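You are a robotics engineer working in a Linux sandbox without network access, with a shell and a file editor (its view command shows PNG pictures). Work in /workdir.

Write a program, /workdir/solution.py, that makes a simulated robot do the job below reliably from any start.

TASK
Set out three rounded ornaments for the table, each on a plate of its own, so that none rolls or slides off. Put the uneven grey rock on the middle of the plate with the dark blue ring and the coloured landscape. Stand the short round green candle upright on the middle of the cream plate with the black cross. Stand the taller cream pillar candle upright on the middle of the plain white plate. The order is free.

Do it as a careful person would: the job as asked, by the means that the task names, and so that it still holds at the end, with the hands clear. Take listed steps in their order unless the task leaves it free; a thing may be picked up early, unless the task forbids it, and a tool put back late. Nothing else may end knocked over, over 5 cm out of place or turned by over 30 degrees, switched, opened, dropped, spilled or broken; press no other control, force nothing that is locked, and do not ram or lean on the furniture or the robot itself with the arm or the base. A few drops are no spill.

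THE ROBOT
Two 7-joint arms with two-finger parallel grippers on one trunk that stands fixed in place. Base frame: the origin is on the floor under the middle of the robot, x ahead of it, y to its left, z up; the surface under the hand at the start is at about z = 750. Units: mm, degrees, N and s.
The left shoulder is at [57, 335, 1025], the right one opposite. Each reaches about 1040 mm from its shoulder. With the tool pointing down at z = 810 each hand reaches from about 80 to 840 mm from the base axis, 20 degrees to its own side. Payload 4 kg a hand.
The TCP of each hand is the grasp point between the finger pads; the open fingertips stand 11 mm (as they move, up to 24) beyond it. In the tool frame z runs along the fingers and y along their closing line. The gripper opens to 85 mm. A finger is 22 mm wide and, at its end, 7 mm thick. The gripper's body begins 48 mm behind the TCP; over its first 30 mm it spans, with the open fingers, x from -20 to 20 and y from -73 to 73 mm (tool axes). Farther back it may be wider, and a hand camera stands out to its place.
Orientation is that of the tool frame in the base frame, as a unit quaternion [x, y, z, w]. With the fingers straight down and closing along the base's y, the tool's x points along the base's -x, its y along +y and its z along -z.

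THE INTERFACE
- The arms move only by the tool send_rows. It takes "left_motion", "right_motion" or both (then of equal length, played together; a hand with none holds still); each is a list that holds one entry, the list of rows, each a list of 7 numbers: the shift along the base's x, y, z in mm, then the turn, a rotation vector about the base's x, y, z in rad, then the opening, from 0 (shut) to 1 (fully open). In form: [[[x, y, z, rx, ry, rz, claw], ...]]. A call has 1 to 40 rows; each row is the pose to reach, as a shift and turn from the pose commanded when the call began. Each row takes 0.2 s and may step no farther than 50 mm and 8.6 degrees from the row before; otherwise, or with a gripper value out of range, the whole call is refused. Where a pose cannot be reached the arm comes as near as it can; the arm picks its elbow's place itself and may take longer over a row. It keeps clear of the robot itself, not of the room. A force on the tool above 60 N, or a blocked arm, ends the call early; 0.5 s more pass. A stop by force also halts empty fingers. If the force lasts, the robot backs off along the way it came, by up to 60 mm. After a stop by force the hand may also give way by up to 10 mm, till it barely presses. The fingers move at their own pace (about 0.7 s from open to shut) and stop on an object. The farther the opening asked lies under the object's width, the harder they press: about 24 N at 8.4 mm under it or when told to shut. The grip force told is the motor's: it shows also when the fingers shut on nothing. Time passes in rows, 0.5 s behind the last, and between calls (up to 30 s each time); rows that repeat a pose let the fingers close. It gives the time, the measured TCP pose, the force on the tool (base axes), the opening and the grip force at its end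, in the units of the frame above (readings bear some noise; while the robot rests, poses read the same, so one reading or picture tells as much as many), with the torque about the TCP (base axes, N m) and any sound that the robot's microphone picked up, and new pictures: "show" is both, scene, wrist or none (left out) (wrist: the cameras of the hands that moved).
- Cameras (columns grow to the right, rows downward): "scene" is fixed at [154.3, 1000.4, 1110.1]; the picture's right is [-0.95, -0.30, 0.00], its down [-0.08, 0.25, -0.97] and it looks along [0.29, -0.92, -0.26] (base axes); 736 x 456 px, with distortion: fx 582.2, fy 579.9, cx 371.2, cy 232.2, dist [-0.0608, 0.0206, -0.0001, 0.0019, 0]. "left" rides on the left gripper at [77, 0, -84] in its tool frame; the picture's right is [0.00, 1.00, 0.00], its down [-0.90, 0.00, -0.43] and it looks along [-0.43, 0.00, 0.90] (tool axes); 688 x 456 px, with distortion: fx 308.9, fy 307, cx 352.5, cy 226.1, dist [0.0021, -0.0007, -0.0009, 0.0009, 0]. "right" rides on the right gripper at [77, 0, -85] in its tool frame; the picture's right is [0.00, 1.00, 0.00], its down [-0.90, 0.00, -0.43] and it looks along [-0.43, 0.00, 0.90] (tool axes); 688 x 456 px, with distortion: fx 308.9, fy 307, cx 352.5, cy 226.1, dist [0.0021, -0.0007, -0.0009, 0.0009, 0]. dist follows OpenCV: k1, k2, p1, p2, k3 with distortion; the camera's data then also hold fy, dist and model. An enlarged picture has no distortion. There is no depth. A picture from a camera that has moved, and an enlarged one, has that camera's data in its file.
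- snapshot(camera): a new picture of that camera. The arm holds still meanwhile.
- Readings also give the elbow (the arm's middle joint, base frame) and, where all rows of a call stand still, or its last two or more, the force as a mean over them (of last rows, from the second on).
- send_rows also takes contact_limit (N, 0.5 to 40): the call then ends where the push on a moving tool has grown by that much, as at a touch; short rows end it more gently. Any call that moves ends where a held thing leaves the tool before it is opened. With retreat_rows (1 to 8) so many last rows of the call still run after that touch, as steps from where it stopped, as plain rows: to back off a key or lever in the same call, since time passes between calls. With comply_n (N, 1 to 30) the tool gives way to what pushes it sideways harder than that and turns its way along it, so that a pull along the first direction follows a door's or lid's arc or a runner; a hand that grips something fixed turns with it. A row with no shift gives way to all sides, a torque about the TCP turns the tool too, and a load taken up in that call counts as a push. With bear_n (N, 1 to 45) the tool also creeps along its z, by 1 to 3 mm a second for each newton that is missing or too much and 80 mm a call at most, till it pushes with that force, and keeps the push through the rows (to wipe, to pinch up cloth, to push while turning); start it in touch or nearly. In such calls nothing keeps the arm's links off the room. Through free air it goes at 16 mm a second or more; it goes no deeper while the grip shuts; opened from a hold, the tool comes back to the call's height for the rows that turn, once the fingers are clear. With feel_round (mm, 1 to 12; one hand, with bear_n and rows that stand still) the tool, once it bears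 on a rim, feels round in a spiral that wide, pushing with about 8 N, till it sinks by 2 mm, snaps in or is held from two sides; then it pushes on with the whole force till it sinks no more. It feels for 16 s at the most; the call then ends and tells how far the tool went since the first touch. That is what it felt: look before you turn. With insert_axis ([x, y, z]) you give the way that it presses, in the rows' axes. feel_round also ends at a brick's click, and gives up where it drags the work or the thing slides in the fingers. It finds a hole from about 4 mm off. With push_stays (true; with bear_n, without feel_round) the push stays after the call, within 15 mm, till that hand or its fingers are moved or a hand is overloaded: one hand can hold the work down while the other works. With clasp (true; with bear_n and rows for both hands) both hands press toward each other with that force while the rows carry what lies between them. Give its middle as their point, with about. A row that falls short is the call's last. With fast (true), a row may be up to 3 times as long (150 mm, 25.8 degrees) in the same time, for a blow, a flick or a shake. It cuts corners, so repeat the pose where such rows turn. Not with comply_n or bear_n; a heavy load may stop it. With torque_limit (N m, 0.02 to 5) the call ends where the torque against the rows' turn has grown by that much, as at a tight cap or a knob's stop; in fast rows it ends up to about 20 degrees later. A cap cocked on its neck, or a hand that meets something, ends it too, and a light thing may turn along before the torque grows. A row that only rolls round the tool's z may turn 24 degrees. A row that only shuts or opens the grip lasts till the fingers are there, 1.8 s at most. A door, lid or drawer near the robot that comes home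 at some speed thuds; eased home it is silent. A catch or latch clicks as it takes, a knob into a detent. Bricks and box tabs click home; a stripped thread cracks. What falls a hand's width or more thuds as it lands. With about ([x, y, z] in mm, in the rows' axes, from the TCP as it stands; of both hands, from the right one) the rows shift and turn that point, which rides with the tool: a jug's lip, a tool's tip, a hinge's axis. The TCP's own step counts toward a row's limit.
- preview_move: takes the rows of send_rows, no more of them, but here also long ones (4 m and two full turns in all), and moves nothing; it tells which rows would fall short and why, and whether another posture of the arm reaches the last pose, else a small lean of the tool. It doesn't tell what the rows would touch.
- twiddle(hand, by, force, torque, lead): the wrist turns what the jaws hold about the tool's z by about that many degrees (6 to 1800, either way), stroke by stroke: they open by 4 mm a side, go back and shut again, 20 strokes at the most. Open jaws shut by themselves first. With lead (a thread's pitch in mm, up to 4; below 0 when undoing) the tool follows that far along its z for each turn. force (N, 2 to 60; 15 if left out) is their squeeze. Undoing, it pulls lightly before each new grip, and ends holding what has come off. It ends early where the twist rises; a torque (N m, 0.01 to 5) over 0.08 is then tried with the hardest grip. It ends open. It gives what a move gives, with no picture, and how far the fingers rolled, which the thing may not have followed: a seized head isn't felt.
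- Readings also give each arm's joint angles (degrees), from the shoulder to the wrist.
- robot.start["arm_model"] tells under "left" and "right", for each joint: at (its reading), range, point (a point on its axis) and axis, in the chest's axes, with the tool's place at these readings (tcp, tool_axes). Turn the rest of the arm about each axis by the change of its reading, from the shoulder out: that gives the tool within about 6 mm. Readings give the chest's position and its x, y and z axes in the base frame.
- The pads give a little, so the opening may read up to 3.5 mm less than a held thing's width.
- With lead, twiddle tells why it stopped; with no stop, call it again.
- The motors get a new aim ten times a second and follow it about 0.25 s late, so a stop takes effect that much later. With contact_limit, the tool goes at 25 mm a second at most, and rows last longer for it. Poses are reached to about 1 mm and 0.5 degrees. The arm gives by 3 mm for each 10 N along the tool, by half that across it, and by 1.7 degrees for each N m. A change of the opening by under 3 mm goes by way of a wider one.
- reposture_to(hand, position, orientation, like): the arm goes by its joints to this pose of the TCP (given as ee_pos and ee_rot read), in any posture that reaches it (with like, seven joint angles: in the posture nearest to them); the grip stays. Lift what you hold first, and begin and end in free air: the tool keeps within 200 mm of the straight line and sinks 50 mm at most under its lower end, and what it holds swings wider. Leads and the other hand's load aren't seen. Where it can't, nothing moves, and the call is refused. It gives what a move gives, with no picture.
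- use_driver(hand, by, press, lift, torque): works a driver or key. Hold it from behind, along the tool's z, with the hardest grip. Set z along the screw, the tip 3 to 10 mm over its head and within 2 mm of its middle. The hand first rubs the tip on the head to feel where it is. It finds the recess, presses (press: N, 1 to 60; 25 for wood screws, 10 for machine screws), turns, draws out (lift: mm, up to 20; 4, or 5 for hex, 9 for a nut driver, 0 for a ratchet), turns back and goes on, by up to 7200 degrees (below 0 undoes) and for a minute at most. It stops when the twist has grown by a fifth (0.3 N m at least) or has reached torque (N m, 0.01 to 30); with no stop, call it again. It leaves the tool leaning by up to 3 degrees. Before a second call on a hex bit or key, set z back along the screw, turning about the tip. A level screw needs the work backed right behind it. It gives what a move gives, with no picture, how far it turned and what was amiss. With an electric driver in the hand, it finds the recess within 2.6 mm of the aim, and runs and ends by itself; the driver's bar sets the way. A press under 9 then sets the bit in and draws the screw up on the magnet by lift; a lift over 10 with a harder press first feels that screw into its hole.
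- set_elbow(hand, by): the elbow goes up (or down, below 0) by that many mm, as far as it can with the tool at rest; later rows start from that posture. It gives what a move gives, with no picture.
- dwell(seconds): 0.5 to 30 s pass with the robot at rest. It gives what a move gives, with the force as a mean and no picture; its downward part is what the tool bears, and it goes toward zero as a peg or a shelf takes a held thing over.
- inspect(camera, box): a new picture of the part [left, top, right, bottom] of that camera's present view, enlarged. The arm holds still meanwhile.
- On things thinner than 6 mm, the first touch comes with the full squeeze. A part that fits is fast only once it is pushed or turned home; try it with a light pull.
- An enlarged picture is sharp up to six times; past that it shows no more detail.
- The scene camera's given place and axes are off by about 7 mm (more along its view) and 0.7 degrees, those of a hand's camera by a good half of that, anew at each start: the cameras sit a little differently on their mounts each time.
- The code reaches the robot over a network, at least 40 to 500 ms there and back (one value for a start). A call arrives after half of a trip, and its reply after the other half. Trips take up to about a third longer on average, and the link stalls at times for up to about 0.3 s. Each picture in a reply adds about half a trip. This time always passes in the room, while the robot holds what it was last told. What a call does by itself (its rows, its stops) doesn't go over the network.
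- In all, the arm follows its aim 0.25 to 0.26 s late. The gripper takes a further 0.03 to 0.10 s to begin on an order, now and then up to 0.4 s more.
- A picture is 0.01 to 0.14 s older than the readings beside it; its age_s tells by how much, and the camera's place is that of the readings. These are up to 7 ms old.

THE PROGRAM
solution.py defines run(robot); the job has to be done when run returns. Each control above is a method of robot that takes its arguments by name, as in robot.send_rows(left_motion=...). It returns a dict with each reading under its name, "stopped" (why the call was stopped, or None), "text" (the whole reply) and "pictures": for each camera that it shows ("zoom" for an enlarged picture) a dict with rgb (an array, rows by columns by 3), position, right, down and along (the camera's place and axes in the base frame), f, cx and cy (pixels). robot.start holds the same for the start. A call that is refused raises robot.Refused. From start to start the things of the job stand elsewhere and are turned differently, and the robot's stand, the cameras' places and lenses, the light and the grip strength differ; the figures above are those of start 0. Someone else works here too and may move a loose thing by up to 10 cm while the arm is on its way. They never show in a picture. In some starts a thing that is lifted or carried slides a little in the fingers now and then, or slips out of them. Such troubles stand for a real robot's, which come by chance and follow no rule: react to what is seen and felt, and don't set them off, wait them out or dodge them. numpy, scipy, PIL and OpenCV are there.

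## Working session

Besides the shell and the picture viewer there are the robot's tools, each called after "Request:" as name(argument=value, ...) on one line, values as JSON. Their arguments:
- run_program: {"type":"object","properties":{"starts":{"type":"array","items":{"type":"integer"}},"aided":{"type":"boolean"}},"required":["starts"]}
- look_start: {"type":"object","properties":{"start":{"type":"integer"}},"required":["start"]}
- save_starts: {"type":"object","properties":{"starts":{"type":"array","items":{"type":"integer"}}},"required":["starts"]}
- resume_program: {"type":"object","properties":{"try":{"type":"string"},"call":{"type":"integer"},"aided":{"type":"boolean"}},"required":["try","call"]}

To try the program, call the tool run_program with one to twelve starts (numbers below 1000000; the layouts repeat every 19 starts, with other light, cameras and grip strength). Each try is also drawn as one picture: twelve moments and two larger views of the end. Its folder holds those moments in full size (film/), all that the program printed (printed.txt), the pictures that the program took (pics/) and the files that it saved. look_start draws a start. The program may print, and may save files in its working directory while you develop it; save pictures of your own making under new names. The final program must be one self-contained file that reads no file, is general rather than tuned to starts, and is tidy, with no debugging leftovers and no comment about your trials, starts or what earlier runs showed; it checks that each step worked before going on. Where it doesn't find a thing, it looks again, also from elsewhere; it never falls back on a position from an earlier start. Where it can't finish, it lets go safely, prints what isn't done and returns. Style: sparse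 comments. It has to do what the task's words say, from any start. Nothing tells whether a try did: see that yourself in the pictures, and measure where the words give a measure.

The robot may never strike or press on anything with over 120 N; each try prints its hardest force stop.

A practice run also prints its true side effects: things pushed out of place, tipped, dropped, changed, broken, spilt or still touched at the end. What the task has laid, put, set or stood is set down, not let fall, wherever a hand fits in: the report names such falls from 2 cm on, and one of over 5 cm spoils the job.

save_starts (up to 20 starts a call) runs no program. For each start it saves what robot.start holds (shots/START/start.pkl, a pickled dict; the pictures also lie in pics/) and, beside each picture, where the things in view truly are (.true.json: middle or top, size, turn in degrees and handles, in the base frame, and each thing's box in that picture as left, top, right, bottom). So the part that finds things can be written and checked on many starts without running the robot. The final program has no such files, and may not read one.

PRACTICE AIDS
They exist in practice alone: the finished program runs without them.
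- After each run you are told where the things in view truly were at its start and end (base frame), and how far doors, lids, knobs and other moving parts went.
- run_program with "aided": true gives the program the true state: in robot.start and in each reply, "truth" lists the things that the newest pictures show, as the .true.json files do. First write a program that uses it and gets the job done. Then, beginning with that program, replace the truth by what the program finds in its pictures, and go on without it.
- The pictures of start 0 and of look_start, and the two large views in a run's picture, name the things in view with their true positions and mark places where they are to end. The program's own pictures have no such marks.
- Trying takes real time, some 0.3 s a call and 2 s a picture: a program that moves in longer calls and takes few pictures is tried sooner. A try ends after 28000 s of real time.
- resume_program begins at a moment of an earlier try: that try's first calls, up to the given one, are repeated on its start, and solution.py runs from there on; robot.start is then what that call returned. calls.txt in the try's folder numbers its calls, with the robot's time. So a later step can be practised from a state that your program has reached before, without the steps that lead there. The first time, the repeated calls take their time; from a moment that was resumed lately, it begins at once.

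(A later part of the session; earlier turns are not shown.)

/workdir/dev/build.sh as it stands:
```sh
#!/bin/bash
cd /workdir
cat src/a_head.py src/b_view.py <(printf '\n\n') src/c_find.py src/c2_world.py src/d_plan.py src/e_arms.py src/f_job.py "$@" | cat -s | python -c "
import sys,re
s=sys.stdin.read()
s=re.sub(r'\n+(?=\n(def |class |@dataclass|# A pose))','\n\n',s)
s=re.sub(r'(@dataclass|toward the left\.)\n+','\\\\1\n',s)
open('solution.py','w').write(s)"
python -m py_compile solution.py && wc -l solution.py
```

```bash
cd /workdir && md5sum solution.py && dev/build.sh && md5sum solution.py && cp solution.py dev/final_v4.py && rm -rf dev/src_v4 && cp -r src dev/src_v4; grep -cE "truth|pickle|open\(|imwrite" solution.py; awk 'length>120' solution.py | wc -l; diff dev/final_v3.py solution.py; ls runs | tail -3
```

```text
aed10e059395021753a9108dfe07890e  solution.py
1016 solution.py
aed10e059395021753a9108dfe07890e  solution.py
0
0
40c40
< CENTRED = {ROCK: 15.0, GREEN: 10.0, PILLAR: 10.0}
---
> CENTRED = {ROCK: 12.0, GREEN: 10.0, PILLAR: 10.0}
177c177
<         red = red - 0.7 * (usual[0] - 0.42)
---
>         red, yellow = red - 0.7 * (usual[0] - 0.42), yellow - 0.35 * (usual[1] - usual[2] - 0.66)
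185c185
<             ROCK: (ramp(light, 0.1, -0.2) * ramp(yellow + 0.2 * light, 0.45, 0.3) * ramp(yellow, 0.08, 0.2)
---
>             ROCK: (ramp(light, 0.15, -0.12) * ramp(yellow + 0.2 * light, 0.45, 0.3) * ramp(yellow, 0.08, 0.2)
298a299,305
> def roughness(view, points):
>     """How much the brightness varies over a few millimetres: little on matt stone, much on shiny metal."""
>     scale = 3 * view.focal[0] / np.linalg.norm(points.mean(0) - view.eye)
>     detail = view.light - cv2.GaussianBlur(view.light, (0, 0), scale)
>     return detail[view.silhouette(points, 0) & (view.free > 0)].std()
> 
> 
312c319
<     return name != ROCK or (light.mean() > -1.3 and light.std() < 0.3)
---
>     return name != ROCK or (light.mean() > -1.3 and roughness(view, inside) < 0.07)
022_start210
023_start205
023_start210
```

Request:
run_program(starts=[1311,2471,3099,4620,5837,6114,7255,8008,9163,10290], aided=false)

```text
start 1311: the program ran to its end; ended at 186 s after 104 calls; force stops 0; side effects: none; picture: runs/024_start1311/film.png
truly, at the start (base frame, mm): grey rock middle [732.0, -332.0, 773.0], turned 64.0 degrees; painted lake plate middle [353.0, -298.0, 759.0], turned -99.0 degrees; green candle middle [529.0, 66.0, 776.0], turned 72.0 degrees; painted cross plate middle [802.0, -93.0, 759.0], turned 178.0 degrees; cream pillar candle middle [360.0, 497.0, 804.0], turned 0.0 degrees; side plate middle [432.0, 298.0, 760.0], turned -111.0 degrees; mug middle [650.0, 400.0, 797.0], turned -160.0 degrees; gas knob middle [698.0, -478.0, 789.0], turned to 0.0 degrees (shut 0.0, open 120.0); teaspoon middle [590.0, 530.0, 757.0], turned -10.0 degrees; butane burner middle [693.0, -515.0, 792.0], turned 171.0 degrees; igniter button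 middle [687.0, -547.0, 795.0], slid to -0.0 (shut 0.0, open 4.0); mug middle [800.0, 380.0, 797.0], turned 150.0 degrees
truly, at the end (base frame, mm): grey rock middle [350.0, -297.0, 791.0], turned 24.0 degrees; painted lake plate middle [353.0, -298.0, 759.0], turned -99.0 degrees; green candle middle [801.0, -93.0, 794.0], turned 49.0 degrees; painted cross plate middle [802.0, -93.0, 759.0], turned 178.0 degrees; cream pillar candle middle [431.0, 298.0, 810.0], turned 25.0 degrees; side plate middle [432.0, 298.0, 760.0], turned -111.0 degrees; bamboo stirring paddle middle [577.0, -596.0, 772.0], turned 142.0 degrees; black chamber stand middle [538.0, -614.0, 786.0], turned 180.0 degrees; paper towel middle [521.0, -584.0, 753.0], its own corners [[638.0, -554.0, 752.0], [442.0, -505.0, 760.0], [410.0, -615.0, 751.0], [614.0, -665.0, 751.0]], 93% lying open; black coffee scoop middle [470.0, -680.0, 756.0], turned 142.0 degrees; teaspoon middle [590.0, 530.0, 757.0], turned -10.0 degrees; smoked plastic grounds cup middle [359.0, -671.0, 778.0], turned 172.0 degrees; mug middle [650.0, 400.0, 797.0], turned -160.0 degrees; gas knob middle [698.0, -478.0, 789.0], turned to 0.0 degrees (shut 0.0, open 120.0); butane burner middle [693.0, -515.0, 792.0], turned 171.0 degrees; sponge middle [630.0, 700.0, 766.0]
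truly, parts that move: gas knob turns from 0 (shut) to 120 (open) degrees: 0 at the start, 0 to 0 on the way, 0 at the end; igniter button slides from 0 (shut) to 4 (open) mm: -0 at the start, -0 to -0 on the way, -0 at the end
The grey rock stands on the landscape plate.
The green candle stands on the cross plate.
The cream pillar candle stands on the white plate.

start 2471: the program ran to its end; ended at 251 s after 127 calls; force stops 0; side effects: none; picture: runs/024_start2471/film.png
truly, at the start (base frame, mm): grey rock middle [833.0, -403.0, 773.0], turned -121.0 degrees; painted lake plate middle [396.0, -190.0, 759.0], turned 2.0 degrees; green candle middle [729.0, 200.0, 776.0], turned 106.0 degrees; painted cross plate middle [717.0, -175.0, 759.0], turned 4.0 degrees; cream pillar candle middle [300.0, 498.0, 804.0], turned -168.0 degrees; side plate middle [402.0, 82.0, 760.0], turned -89.0 degrees; smoked plastic grounds cup middle [359.0, -671.0, 778.0], turned 172.0 degrees; black coffee scoop middle [470.0, -680.0, 756.0], turned 142.0 degrees; black chamber stand middle [538.0, -614.0, 786.0], turned 180.0 degrees; paper towel middle [521.0, -584.0, 753.0], its own corners [[638.0, -554.0, 752.0], [442.0, -505.0, 760.0], [410.0, -615.0, 751.0], [614.0, -665.0, 751.0]], 93% lying open; bamboo stirring paddle middle [577.0, -596.0, 772.0], turned 142.0 degrees; mug middle [650.0, 400.0, 797.0], turned -160.0 degrees; igniter button middle [687.0, -547.0, 795.0], slid to -0.0 (shut 0.0, open 4.0); butane burner middle [693.0, -515.0, 792.0], turned 171.0 degrees; gas knob middle [698.0, -478.0, 789.0], turned to 0.0 degrees (shut 0.0, open 120.0); teaspoon middle [590.0, 530.0, 757.0], turned -10.0 degrees
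truly, at the end (base frame, mm): grey rock middle [396.0, -192.0, 791.0], turned -56.0 degrees; painted lake plate middle [396.0, -190.0, 759.0], turned 2.0 degrees; green candle middle [717.0, -177.0, 794.0], turned 80.0 degrees; painted cross plate middle [717.0, -175.0, 759.0], turned 4.0 degrees; cream pillar candle middle [403.0, 82.0, 810.0], turned -178.0 degrees; side plate middle [402.0, 82.0, 760.0], turned -89.0 degrees; bamboo stirring paddle middle [577.0, -596.0, 772.0], turned 142.0 degrees; black chamber stand middle [538.0, -614.0, 786.0], turned 180.0 degrees; paper towel middle [521.0, -584.0, 753.0], its own corners [[638.0, -554.0, 752.0], [442.0, -505.0, 760.0], [410.0, -615.0, 751.0], [614.0, -665.0, 751.0]], 93% lying open; black coffee scoop middle [470.0, -680.0, 756.0], turned 142.0 degrees; teaspoon middle [590.0, 530.0, 757.0], turned -10.0 degrees; smoked plastic grounds cup middle [359.0, -671.0, 778.0], turned 172.0 degrees; mug middle [650.0, 400.0, 797.0], turned -160.0 degrees; gas knob middle [698.0, -478.0, 789.0], turned to 0.0 degrees (shut 0.0, open 120.0); butane burner middle [693.0, -515.0, 792.0], turned 171.0 degrees; sponge middle [630.0, 700.0, 766.0]
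truly, parts that move: igniter button slides from 0 (shut) to 4 (open) mm: -0 at the start, -0 to -0 on the way, -0 at the end; gas knob turns from 0 (shut) to 120 (open) degrees: 0 at the start, 0 to 0 on the way, 0 at the end
The grey rock stands on the landscape plate.
The green candle stands on the cross plate.
The cream pillar candle stands on the white plate.

start 3099: the program ran to its end; ended at 172 s after 102 calls; force stops 0; side effects: none; picture: runs/024_start3099/film.png
truly, at the start (base frame, mm): grey rock middle [920.0, -356.0, 773.0], turned -25.0 degrees; painted lake plate middle [493.0, -349.0, 759.0], turned 108.0 degrees; green candle middle [780.0, 168.0, 776.0], turned -18.0 degrees; painted cross plate middle [760.0, -50.0, 759.0], turned 180.0 degrees; cream pillar candle middle [464.0, 359.0, 804.0], turned 147.0 degrees; side plate middle [494.0, 18.0, 760.0], turned 161.0 degrees; mug middle [700.0, 350.0, 797.0], turned -160.0 degrees; smoked plastic grounds cup middle [409.0, -721.0, 778.0], turned 172.0 degrees; teaspoon middle [640.0, 480.0, 757.0], turned -10.0 degrees; black coffee scoop middle [520.0, -730.0, 756.0], turned 142.0 degrees; mug middle [850.0, 330.0, 797.0], turned 150.0 degrees; paper towel middle [571.0, -634.0, 753.0], its own corners [[688.0, -604.0, 752.0], [492.0, -555.0, 760.0], [460.0, -665.0, 751.0], [664.0, -715.0, 751.0]], 93% lying open; black chamber stand middle [588.0, -664.0, 786.0], turned 180.0 degrees
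truly, at the end (base frame, mm): grey rock middle [494.0, -350.0, 791.0], turned 53.0 degrees; painted lake plate middle [493.0, -349.0, 759.0], turned 108.0 degrees; green candle middle [759.0, -51.0, 794.0], turned -34.0 degrees; painted cross plate middle [760.0, -50.0, 759.0], turned 180.0 degrees; cream pillar candle middle [495.0, 18.0, 810.0], turned 107.0 degrees; side plate middle [494.0, 18.0, 760.0], turned 161.0 degrees; paper towel middle [571.0, -634.0, 753.0], its own corners [[688.0, -604.0, 752.0], [492.0, -555.0, 760.0], [460.0, -665.0, 751.0], [664.0, -715.0, 751.0]], 93% lying open; black chamber stand middle [588.0, -664.0, 786.0], turned 180.0 degrees; bamboo stirring paddle middle [627.0, -646.0, 772.0], turned 142.0 degrees; smoked plastic grounds cup middle [409.0, -721.0, 778.0], turned 172.0 degrees; teaspoon middle [640.0, 480.0, 757.0], turned -10.0 degrees; black coffee scoop middle [520.0, -730.0, 756.0], turned 142.0 degrees; mug middle [700.0, 350.0, 797.0], turned -160.0 degrees; gas knob middle [748.0, -528.0, 789.0], turned to 0.0 degrees (shut 0.0, open 120.0); butane burner middle [743.0, -565.0, 792.0], turned 171.0 degrees
truly, parts that move: gas knob turns from 0 (shut) to 120 (open) degrees: 0 at the start, 0 to 0 on the way, 0 at the end; igniter button slides from 0 (shut) to 4 (open) mm: -0 at the start, -0 to -0 on the way, -0 at the end
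The grey rock stands on the landscape plate.
The green candle stands on the cross plate.
The cream pillar candle stands on the white plate.

start 4620: the program ran to its end; ended at 187 s after 104 calls; force stops 0; side effects: none; picture: runs/024_start4620/film.png
truly, at the start (base frame, mm): grey rock middle [712.0, -283.0, 773.0], turned -122.0 degrees; painted lake plate middle [427.0, -245.0, 759.0], turned -14.0 degrees; green candle middle [843.0, 178.0, 776.0], turned -136.0 degrees; painted cross plate middle [770.0, -45.0, 759.0], turned 85.0 degrees; cream pillar candle middle [474.0, 391.0, 804.0], turned -25.0 degrees; side plate middle [413.0, 45.0, 760.0], turned 166.0 degrees; smoked plastic grounds cup middle [359.0, -721.0, 778.0], turned 172.0 degrees; black coffee scoop middle [470.0, -730.0, 756.0], turned 142.0 degrees; paper towel middle [521.0, -634.0, 753.0], its own corners [[638.0, -604.0, 752.0], [442.0, -555.0, 760.0], [410.0, -665.0, 751.0], [614.0, -715.0, 751.0]], 93% lying open; black chamber stand middle [538.0, -664.0, 786.0], turned 180.0 degrees; bamboo stirring paddle middle [577.0, -646.0, 772.0], turned 142.0 degrees; mug middle [650.0, 350.0, 797.0], turned -160.0 degrees
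truly, at the end (base frame, mm): grey rock middle [426.0, -247.0, 791.0], turned -105.0 degrees; painted lake plate middle [427.0, -245.0, 759.0], turned -14.0 degrees; green candle middle [769.0, -45.0, 794.0], turned -153.0 degrees; painted cross plate middle [770.0, -45.0, 759.0], turned 85.0 degrees; cream pillar candle middle [413.0, 45.0, 810.0], turned -72.0 degrees; side plate middle [413.0, 45.0, 760.0], turned 166.0 degrees; bamboo stirring paddle middle [577.0, -646.0, 772.0], turned 142.0 degrees; paper towel middle [521.0, -634.0, 753.0], its own corners [[638.0, -604.0, 752.0], [442.0, -555.0, 760.0], [410.0, -665.0, 751.0], [614.0, -715.0, 751.0]], 93% lying open; black chamber stand middle [538.0, -664.0, 786.0], turned 180.0 degrees; mug middle [650.0, 350.0, 797.0], turned -160.0 degrees; gas knob middle [698.0, -528.0, 789.0], turned to 0.0 degrees (shut 0.0, open 120.0); black coffee scoop middle [470.0, -730.0, 756.0], turned 142.0 degrees; smoked plastic grounds cup middle [359.0, -721.0, 778.0], turned 172.0 degrees; butane burner middle [693.0, -565.0, 792.0], turned 171.0 degrees; glass brewing chamber middle [839.0, -696.0, 979.0], turned 174.0 degrees
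truly, parts that move: gas knob turns from 0 (shut) to 120 (open) degrees: 0 at the start, 0 to 0 on the way, 0 at the end; igniter button slides from 0 (shut) to 4 (open) mm: -0 at the start, -0 to -0 on the way, -0 at the end
The grey rock stands on the landscape plate.
The green candle stands on the cross plate.
The cream pillar candle stands on the white plate.

start 5837: the program ran to its end; ended at 187 s after 105 calls; force stops 0; side effects: none; picture: runs/024_start5837/film.png
truly, at the start (base frame, mm): grey rock middle [778.0, -333.0, 773.0], turned -109.0 degrees; painted lake plate middle [427.0, -230.0, 759.0], turned 138.0 degrees; green candle middle [721.0, 170.0, 776.0], turned 16.0 degrees; painted cross plate middle [856.0, -42.0, 759.0], turned 165.0 degrees; cream pillar candle middle [432.0, 560.0, 804.0], turned -45.0 degrees; side plate middle [507.0, 82.0, 760.0], turned 99.0 degrees; smoked plastic grounds cup middle [409.0, -671.0, 778.0], turned 172.0 degrees; black coffee scoop middle [520.0, -680.0, 756.0], turned 142.0 degrees; paper towel middle [571.0, -584.0, 753.0], its own corners [[688.0, -554.0, 752.0], [492.0, -505.0, 760.0], [460.0, -615.0, 751.0], [664.0, -665.0, 751.0]], 93% lying open; black chamber stand middle [588.0, -614.0, 786.0], turned 180.0 degrees; bamboo stirring paddle middle [627.0, -596.0, 772.0], turned 142.0 degrees
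truly, at the end (base frame, mm): grey rock middle [426.0, -231.0, 791.0], turned -118.0 degrees; painted lake plate middle [427.0, -230.0, 759.0], turned 138.0 degrees; green candle middle [856.0, -43.0, 794.0], turned -1.0 degrees; painted cross plate middle [856.0, -42.0, 759.0], turned 165.0 degrees; cream pillar candle middle [506.0, 82.0, 810.0], turned -38.0 degrees; side plate middle [507.0, 82.0, 760.0], turned 99.0 degrees; smoked plastic grounds cup middle [409.0, -671.0, 778.0], turned 172.0 degrees; paper towel middle [571.0, -584.0, 753.0], its own corners [[688.0, -554.0, 752.0], [492.0, -505.0, 760.0], [460.0, -615.0, 751.0], [664.0, -665.0, 751.0]], 93% lying open; black chamber stand middle [588.0, -614.0, 786.0], turned 180.0 degrees; bamboo stirring paddle middle [627.0, -596.0, 772.0], turned 142.0 degrees; black coffee scoop middle [520.0, -680.0, 756.0], turned 142.0 degrees; teaspoon middle [640.0, 530.0, 757.0], turned -10.0 degrees; mug middle [700.0, 400.0, 797.0], turned -160.0 degrees; gas knob middle [748.0, -478.0, 789.0], turned to 0.0 degrees (shut 0.0, open 120.0); butane burner middle [743.0, -515.0, 792.0], turned 171.0 degrees; sponge middle [680.0, 700.0, 766.0]
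truly, parts that move: gas knob turns from 0 (shut) to 120 (open) degrees: 0 at the start, 0 to 0 on the way, 0 at the end; igniter button slides from 0 (shut) to 4 (open) mm: -0 at the start, -0 to -0 on the way, -0 at the end
The grey rock stands on the landscape plate.
The green candle stands on the cross plate.
The cream pillar candle stands on the white plate.

start 6114: the program ran to its end; ended at 225 s after 108 calls; force stops 0; side effects: none; picture: runs/024_start6114/film.png
truly, at the start (base frame, mm): grey rock middle [654.0, -108.0, 773.0], turned -88.0 degrees; painted lake plate middle [449.0, -284.0, 759.0], turned 157.0 degrees; green candle middle [612.0, 266.0, 776.0], turned -124.0 degrees; painted cross plate middle [826.0, -7.0, 759.0], turned -177.0 degrees; cream pillar candle middle [405.0, 429.0, 804.0], turned -18.0 degrees; side plate middle [434.0, 25.0, 760.0], turned 63.0 degrees; mug middle [700.0, 400.0, 797.0], turned -160.0 degrees; teaspoon middle [640.0, 530.0, 757.0], turned -10.0 degrees
truly, at the end (base frame, mm): grey rock middle [448.0, -287.0, 791.0], turned -111.0 degrees; painted lake plate middle [449.0, -284.0, 759.0], turned 157.0 degrees; green candle middle [824.0, -8.0, 794.0], turned -137.0 degrees; painted cross plate middle [826.0, -7.0, 759.0], turned -177.0 degrees; cream pillar candle middle [434.0, 26.0, 810.0], turned -73.0 degrees; side plate middle [434.0, 25.0, 760.0], turned 63.0 degrees; smoked plastic grounds cup middle [409.0, -671.0, 778.0], turned 172.0 degrees; paper towel middle [571.0, -583.0, 753.0], its own corners [[688.0, -554.0, 752.0], [492.0, -505.0, 760.0], [461.0, -615.0, 751.0], [664.0, -665.0, 751.0]], 93% lying open; black chamber stand middle [588.0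, -614.0, 786.0], turned -180.0 degrees; bamboo stirring paddle middle [627.0, -596.0, 772.0], turned 142.0 degrees; black coffee scoop middle [520.0, -680.0, 756.0], turned 142.0 degrees; teaspoon middle [640.0, 530.0, 757.0], turned -10.0 degrees; mug middle [700.0, 400.0, 797.0], turned -160.0 degrees; gas knob middle [749.0, -478.0, 789.0], turned to 0.0 degrees (shut 0.0, open 120.0); butane burner middle [743.0, -515.0, 792.0], turned 171.0 degrees; sponge middle [680.0, 700.0, 766.0]
truly, parts that move: gas knob turns from 0 (shut) to 120 (open) degrees: 0 at the start, 0 to 0 on the way, 0 at the end; igniter button slides from 0 (shut) to 4 (open) mm: -0 at the start, -0 to -0 on the way, -0 at the end
The grey rock stands on the landscape plate.
The green candle stands on the cross plate.
The cream pillar candle stands on the white plate.

start 7255: the program ran to its end; ended at 177 s after 104 calls; force stops 0; side effects: none; picture: runs/024_start7255/film.png
truly, at the start (base frame, mm): grey rock middle [749.0, -489.0, 773.0], turned -124.0 degrees; painted lake plate middle [289.0, -315.0, 759.0], turned -93.0 degrees; green candle middle [590.0, 151.0, 776.0], turned -72.0 degrees; painted cross plate middle [747.0, -98.0, 759.0], turned 163.0 degrees; cream pillar candle middle [350.0, 433.0, 804.0], turned -137.0 degrees; side plate middle [406.0, 7.0, 760.0], turned 80.0 degrees; mug middle [600.0, 350.0, 797.0], turned -160.0 degrees; gas knob middle [648.0, -528.0, 789.0], turned to 0.0 degrees (shut 0.0, open 120.0)
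truly, at the end (base frame, mm): grey rock middle [283.0, -316.0, 791.0], turned -176.0 degrees; painted lake plate middle [289.0, -315.0, 759.0], turned -93.0 degrees; green candle middle [745.0, -97.0, 794.0], turned -98.0 degrees; painted cross plate middle [747.0, -98.0, 759.0], turned 163.0 degrees; cream pillar candle middle [409.0, 7.0, 810.0], turned 164.0 degrees; side plate middle [406.0, 7.0, 760.0], turned 80.0 degrees; teaspoon middle [540.0, 480.0, 757.0], turned -10.0 degrees; bamboo stirring paddle middle [527.0, -646.0, 772.0], turned 142.0 degrees; gas knob middle [648.0, -528.0, 789.0], turned to 0.0 degrees (shut 0.0, open 120.0); paper towel middle [471.0, -634.0, 753.0], its own corners [[588.0, -604.0, 752.0], [392.0, -555.0, 760.0], [360.0, -665.0, 751.0], [564.0, -715.0, 751.0]], 93% lying open; black chamber stand middle [488.0, -664.0, 786.0], turned 180.0 degrees; mug middle [600.0, 350.0, 797.0], turned -160.0 degrees; butane burner middle [643.0, -565.0, 792.0], turned 171.0 degrees; sponge middle [580.0, 650.0, 766.0]; black coffee scoop middle [420.0, -730.0, 756.0], turned 142.0 degrees; smoked plastic grounds cup middle [309.0, -721.0, 778.0], turned 172.0 degrees
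truly, parts that move: gas knob turns from 0 (shut) to 120 (open) degrees: 0 at the start, 0 to 0 on the way, 0 at the end; igniter button slides from 0 (shut) to 4 (open) mm: -0 at the start, -0 to -0 on the way, -0 at the end
The grey rock stands on the landscape plate.
The green candle stands on the cross plate.
The cream pillar candle stands on the white plate.

start 8008: the program ran to its end; ended at 178 s after 100 calls; force stops 0; side effects: none; picture: runs/024_start8008/film.png
truly, at the start (base frame, mm): grey rock middle [690.0, -357.0, 773.0], turned -36.0 degrees; painted lake plate middle [421.0, -349.0, 759.0], turned 108.0 degrees; green candle middle [567.0, 209.0, 776.0], turned 17.0 degrees; painted cross plate middle [855.0, 56.0, 759.0], turned 95.0 degrees; cream pillar candle middle [385.0, 316.0, 804.0], turned -30.0 degrees; side plate middle [376.0, 39.0, 760.0], turned 178.0 degrees; mug middle [700.0, 350.0, 797.0], turned -160.0 degrees; teaspoon middle [640.0, 480.0, 757.0], turned -10.0 degrees
truly, at the end (base frame, mm): grey rock middle [421.0, -348.0, 791.0], turned 15.0 degrees; painted lake plate middle [421.0, -349.0, 759.0], turned 108.0 degrees; green candle middle [856.0, 57.0, 794.0], turned 12.0 degrees; painted cross plate middle [855.0, 56.0, 759.0], turned 95.0 degrees; cream pillar candle middle [376.0, 40.0, 810.0], turned -70.0 degrees; side plate middle [376.0, 39.0, 760.0], turned 178.0 degrees; paper towel middle [571.0, -634.0, 753.0], its own corners [[688.0, -604.0, 752.0], [492.0, -555.0, 760.0], [460.0, -665.0, 751.0], [664.0, -715.0, 751.0]], 93% lying open; black chamber stand middle [588.0, -664.0, 786.0], turned 180.0 degrees; bamboo stirring paddle middle [627.0, -646.0, 772.0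], turned 142.0 degrees; teaspoon middle [640.0, 480.0, 757.0], turned -10.0 degrees; smoked plastic grounds cup middle [409.0, -721.0, 778.0], turned 172.0 degrees; black coffee scoop middle [520.0, -730.0, 756.0], turned 142.0 degrees; mug middle [700.0, 350.0, 797.0], turned -160.0 degrees; sponge middle [680.0, 650.0, 766.0]; gas knob middle [748.0, -528.0, 789.0], turned to 0.0 degrees (shut 0.0, open 120.0); igniter button middle [737.0, -598.0, 795.0], slid to -0.0 (shut 0.0, open 4.0)
truly, parts that move: gas knob turns from 0 (shut) to 120 (open) degrees: 0 at the start, 0 to 0 on the way, 0 at the end; igniter button slides from 0 (shut) to 4 (open) mm: -0 at the start, -0 to -0 on the way, -0 at the end
The grey rock stands on the landscape plate.
The green candle stands on the cross plate.
The cream pillar candle stands on the white plate.

start 9163: the program ran to its end; ended at 225 s after 104 calls; force stops 0; side effects: none; picture: runs/024_start9163/film.png
truly, at the start (base frame, mm): grey rock middle [760.0, -364.0, 773.0], turned -62.0 degrees; painted lake plate middle [356.0, -337.0, 759.0], turned 129.0 degrees; green candle middle [777.0, 147.0, 776.0], turned 122.0 degrees; painted cross plate middle [790.0, -129.0, 759.0], turned 2.0 degrees; cream pillar candle middle [488.0, 276.0, 804.0], turned 48.0 degrees; side plate middle [422.0, 56.0, 760.0], turned 160.0 degrees; smoked plastic grounds cup middle [359.0, -721.0, 778.0], turned 172.0 degrees; black coffee scoop middle [470.0, -730.0, 756.0], turned 142.0 degrees; mug middle [650.0, 350.0, 797.0], turned -160.0 degrees; black chamber stand middle [538.0, -664.0, 786.0], turned 180.0 degrees; paper towel middle [521.0, -634.0, 753.0], its own corners [[638.0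, -604.0, 752.0], [442.0, -555.0, 760.0], [410.0, -665.0, 751.0], [614.0, -715.0, 751.0]], 93% lying open; bamboo stirring paddle middle [577.0, -646.0, 772.0], turned 142.0 degrees; mug middle [800.0, 330.0, 797.0], turned 150.0 degrees; teaspoon middle [590.0, 480.0, 757.0], turned -10.0 degrees; igniter button middle [687.0, -597.0, 795.0], slid to -0.0 (shut 0.0, open 4.0); butane burner middle [693.0, -565.0, 792.0], turned 171.0 degrees
truly, at the end (base frame, mm): grey rock middle [354.0, -335.0, 791.0], turned 46.0 degrees; painted lake plate middle [356.0, -337.0, 759.0], turned 129.0 degrees; green candle middle [789.0, -129.0, 794.0], turned 103.0 degrees; painted cross plate middle [790.0, -129.0, 759.0], turned 2.0 degrees; cream pillar candle middle [420.0, 57.0, 810.0], turned 19.0 degrees; side plate middle [422.0, 56.0, 760.0], turned 160.0 degrees; bamboo stirring paddle middle [577.0, -646.0, 772.0], turned 142.0 degrees; paper towel middle [521.0, -634.0, 753.0], its own corners [[638.0, -604.0, 752.0], [442.0, -555.0, 760.0], [410.0, -665.0, 751.0], [614.0, -715.0, 751.0]], 93% lying open; teaspoon middle [590.0, 480.0, 757.0], turned -10.0 degrees; black chamber stand middle [538.0, -664.0, 786.0], turned 180.0 degrees; mug middle [650.0, 350.0, 797.0], turned -160.0 degrees; gas knob middle [698.0, -528.0, 789.0], turned to 0.0 degrees (shut 0.0, open 120.0); igniter button middle [687.0, -597.0, 795.0], slid to -0.0 (shut 0.0, open 4.0); black coffee scoop middle [470.0, -730.0, 756.0], turned 142.0 degrees; smoked plastic grounds cup middle [359.0, -721.0, 778.0], turned 172.0 degrees; sponge middle [630.0, 650.0, 766.0]
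truly, parts that move: igniter button slides from 0 (shut) to 4 (open) mm: -0 at the start, -0 to -0 on the way, -0 at the end; gas knob turns from 0 (shut) to 120 (open) degrees: 0 at the start, 0 to 0 on the way, 0 at the end
The grey rock stands on the landscape plate.
The green candle stands on the cross plate.
The cream pillar candle stands on the white plate.

start 10290: the program ran to its end; ended at 230 s after 116 calls; force stops 0; side effects: none; picture: runs/024_start10290/film.png
truly, at the start (base frame, mm): grey rock middle [527.0, -505.0, 773.0], turned 142.0 degrees; painted lake plate middle [377.0, -278.0, 759.0], turned 132.0 degrees; green candle middle [721.0, 183.0, 776.0], turned -53.0 degrees; painted cross plate middle [771.0, -125.0, 759.0], turned 118.0 degrees; cream pillar candle middle [351.0, 371.0, 804.0], turned -152.0 degrees; side plate middle [404.0, 39.0, 760.0], turned 109.0 degrees; mug middle [650.0, 350.0, 797.0], turned -160.0 degrees; gas knob middle [698.0, -528.0, 789.0], turned to 0.0 degrees (shut 0.0, open 120.0); butane burner middle [693.0, -565.0, 792.0], turned 171.0 degrees; igniter button middle [687.0, -597.0, 795.0], slid to -0.0 (shut 0.0, open 4.0); bamboo stirring paddle middle [577.0, -646.0, 772.0], turned 142.0 degrees; paper towel middle [521.0, -634.0, 753.0], its own corners [[638.0, -604.0, 752.0], [442.0, -555.0, 760.0], [410.0, -665.0, 751.0], [614.0, -715.0, 751.0]], 93% lying open; black chamber stand middle [538.0, -664.0, 786.0], turned 180.0 degrees; teaspoon middle [590.0, 480.0, 757.0], turned -10.0 degrees; mug middle [800.0, 330.0, 797.0], turned 150.0 degrees; black coffee scoop middle [470.0, -730.0, 756.0], turned 142.0 degrees
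truly, at the end (base frame, mm): grey rock middle [377.0, -277.0, 791.0], turned -91.0 degrees; painted lake plate middle [377.0, -278.0, 759.0], turned 132.0 degrees; green candle middle [772.0, -125.0, 794.0], turned -70.0 degrees; painted cross plate middle [771.0, -125.0, 759.0], turned 118.0 degrees; cream pillar candle middle [403.0, 41.0, 810.0], turned 159.0 degrees; side plate middle [404.0, 39.0, 760.0], turned 109.0 degrees; bamboo stirring paddle middle [577.0, -646.0, 772.0], turned 142.0 degrees; paper towel middle [521.0, -634.0, 753.0], its own corners [[638.0, -604.0, 752.0], [442.0, -555.0, 760.0], [410.0, -665.0, 751.0], [614.0, -715.0, 751.0]], 93% lying open; teaspoon middle [590.0, 480.0, 757.0], turned -10.0 degrees; black chamber stand middle [538.0, -664.0, 786.0], turned 180.0 degrees; gas knob middle [698.0, -528.0, 789.0], turned to 0.0 degrees (shut 0.0, open 120.0); mug middle [650.0, 350.0, 797.0], turned -160.0 degrees; igniter button middle [687.0, -597.0, 795.0], slid to -0.0 (shut 0.0, open 4.0); black coffee scoop middle [470.0, -730.0, 756.0], turned 142.0 degrees; smoked plastic grounds cup middle [359.0, -721.0, 778.0], turned 172.0 degrees; sponge middle [630.0, 650.0, 766.0]
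truly, parts that move: gas knob turns from 0 (shut) to 120 (open) degrees: 0 at the start, 0 to 0 on the way, 0 at the end; igniter button slides from 0 (shut) to 4 (open) mm: -0 at the start, -0 to -0 on the way, -0 at the end
The grey rock stands on the landscape plate.
The green candle stands on the cross plate.
The cream pillar candle stands on the white plate.
```

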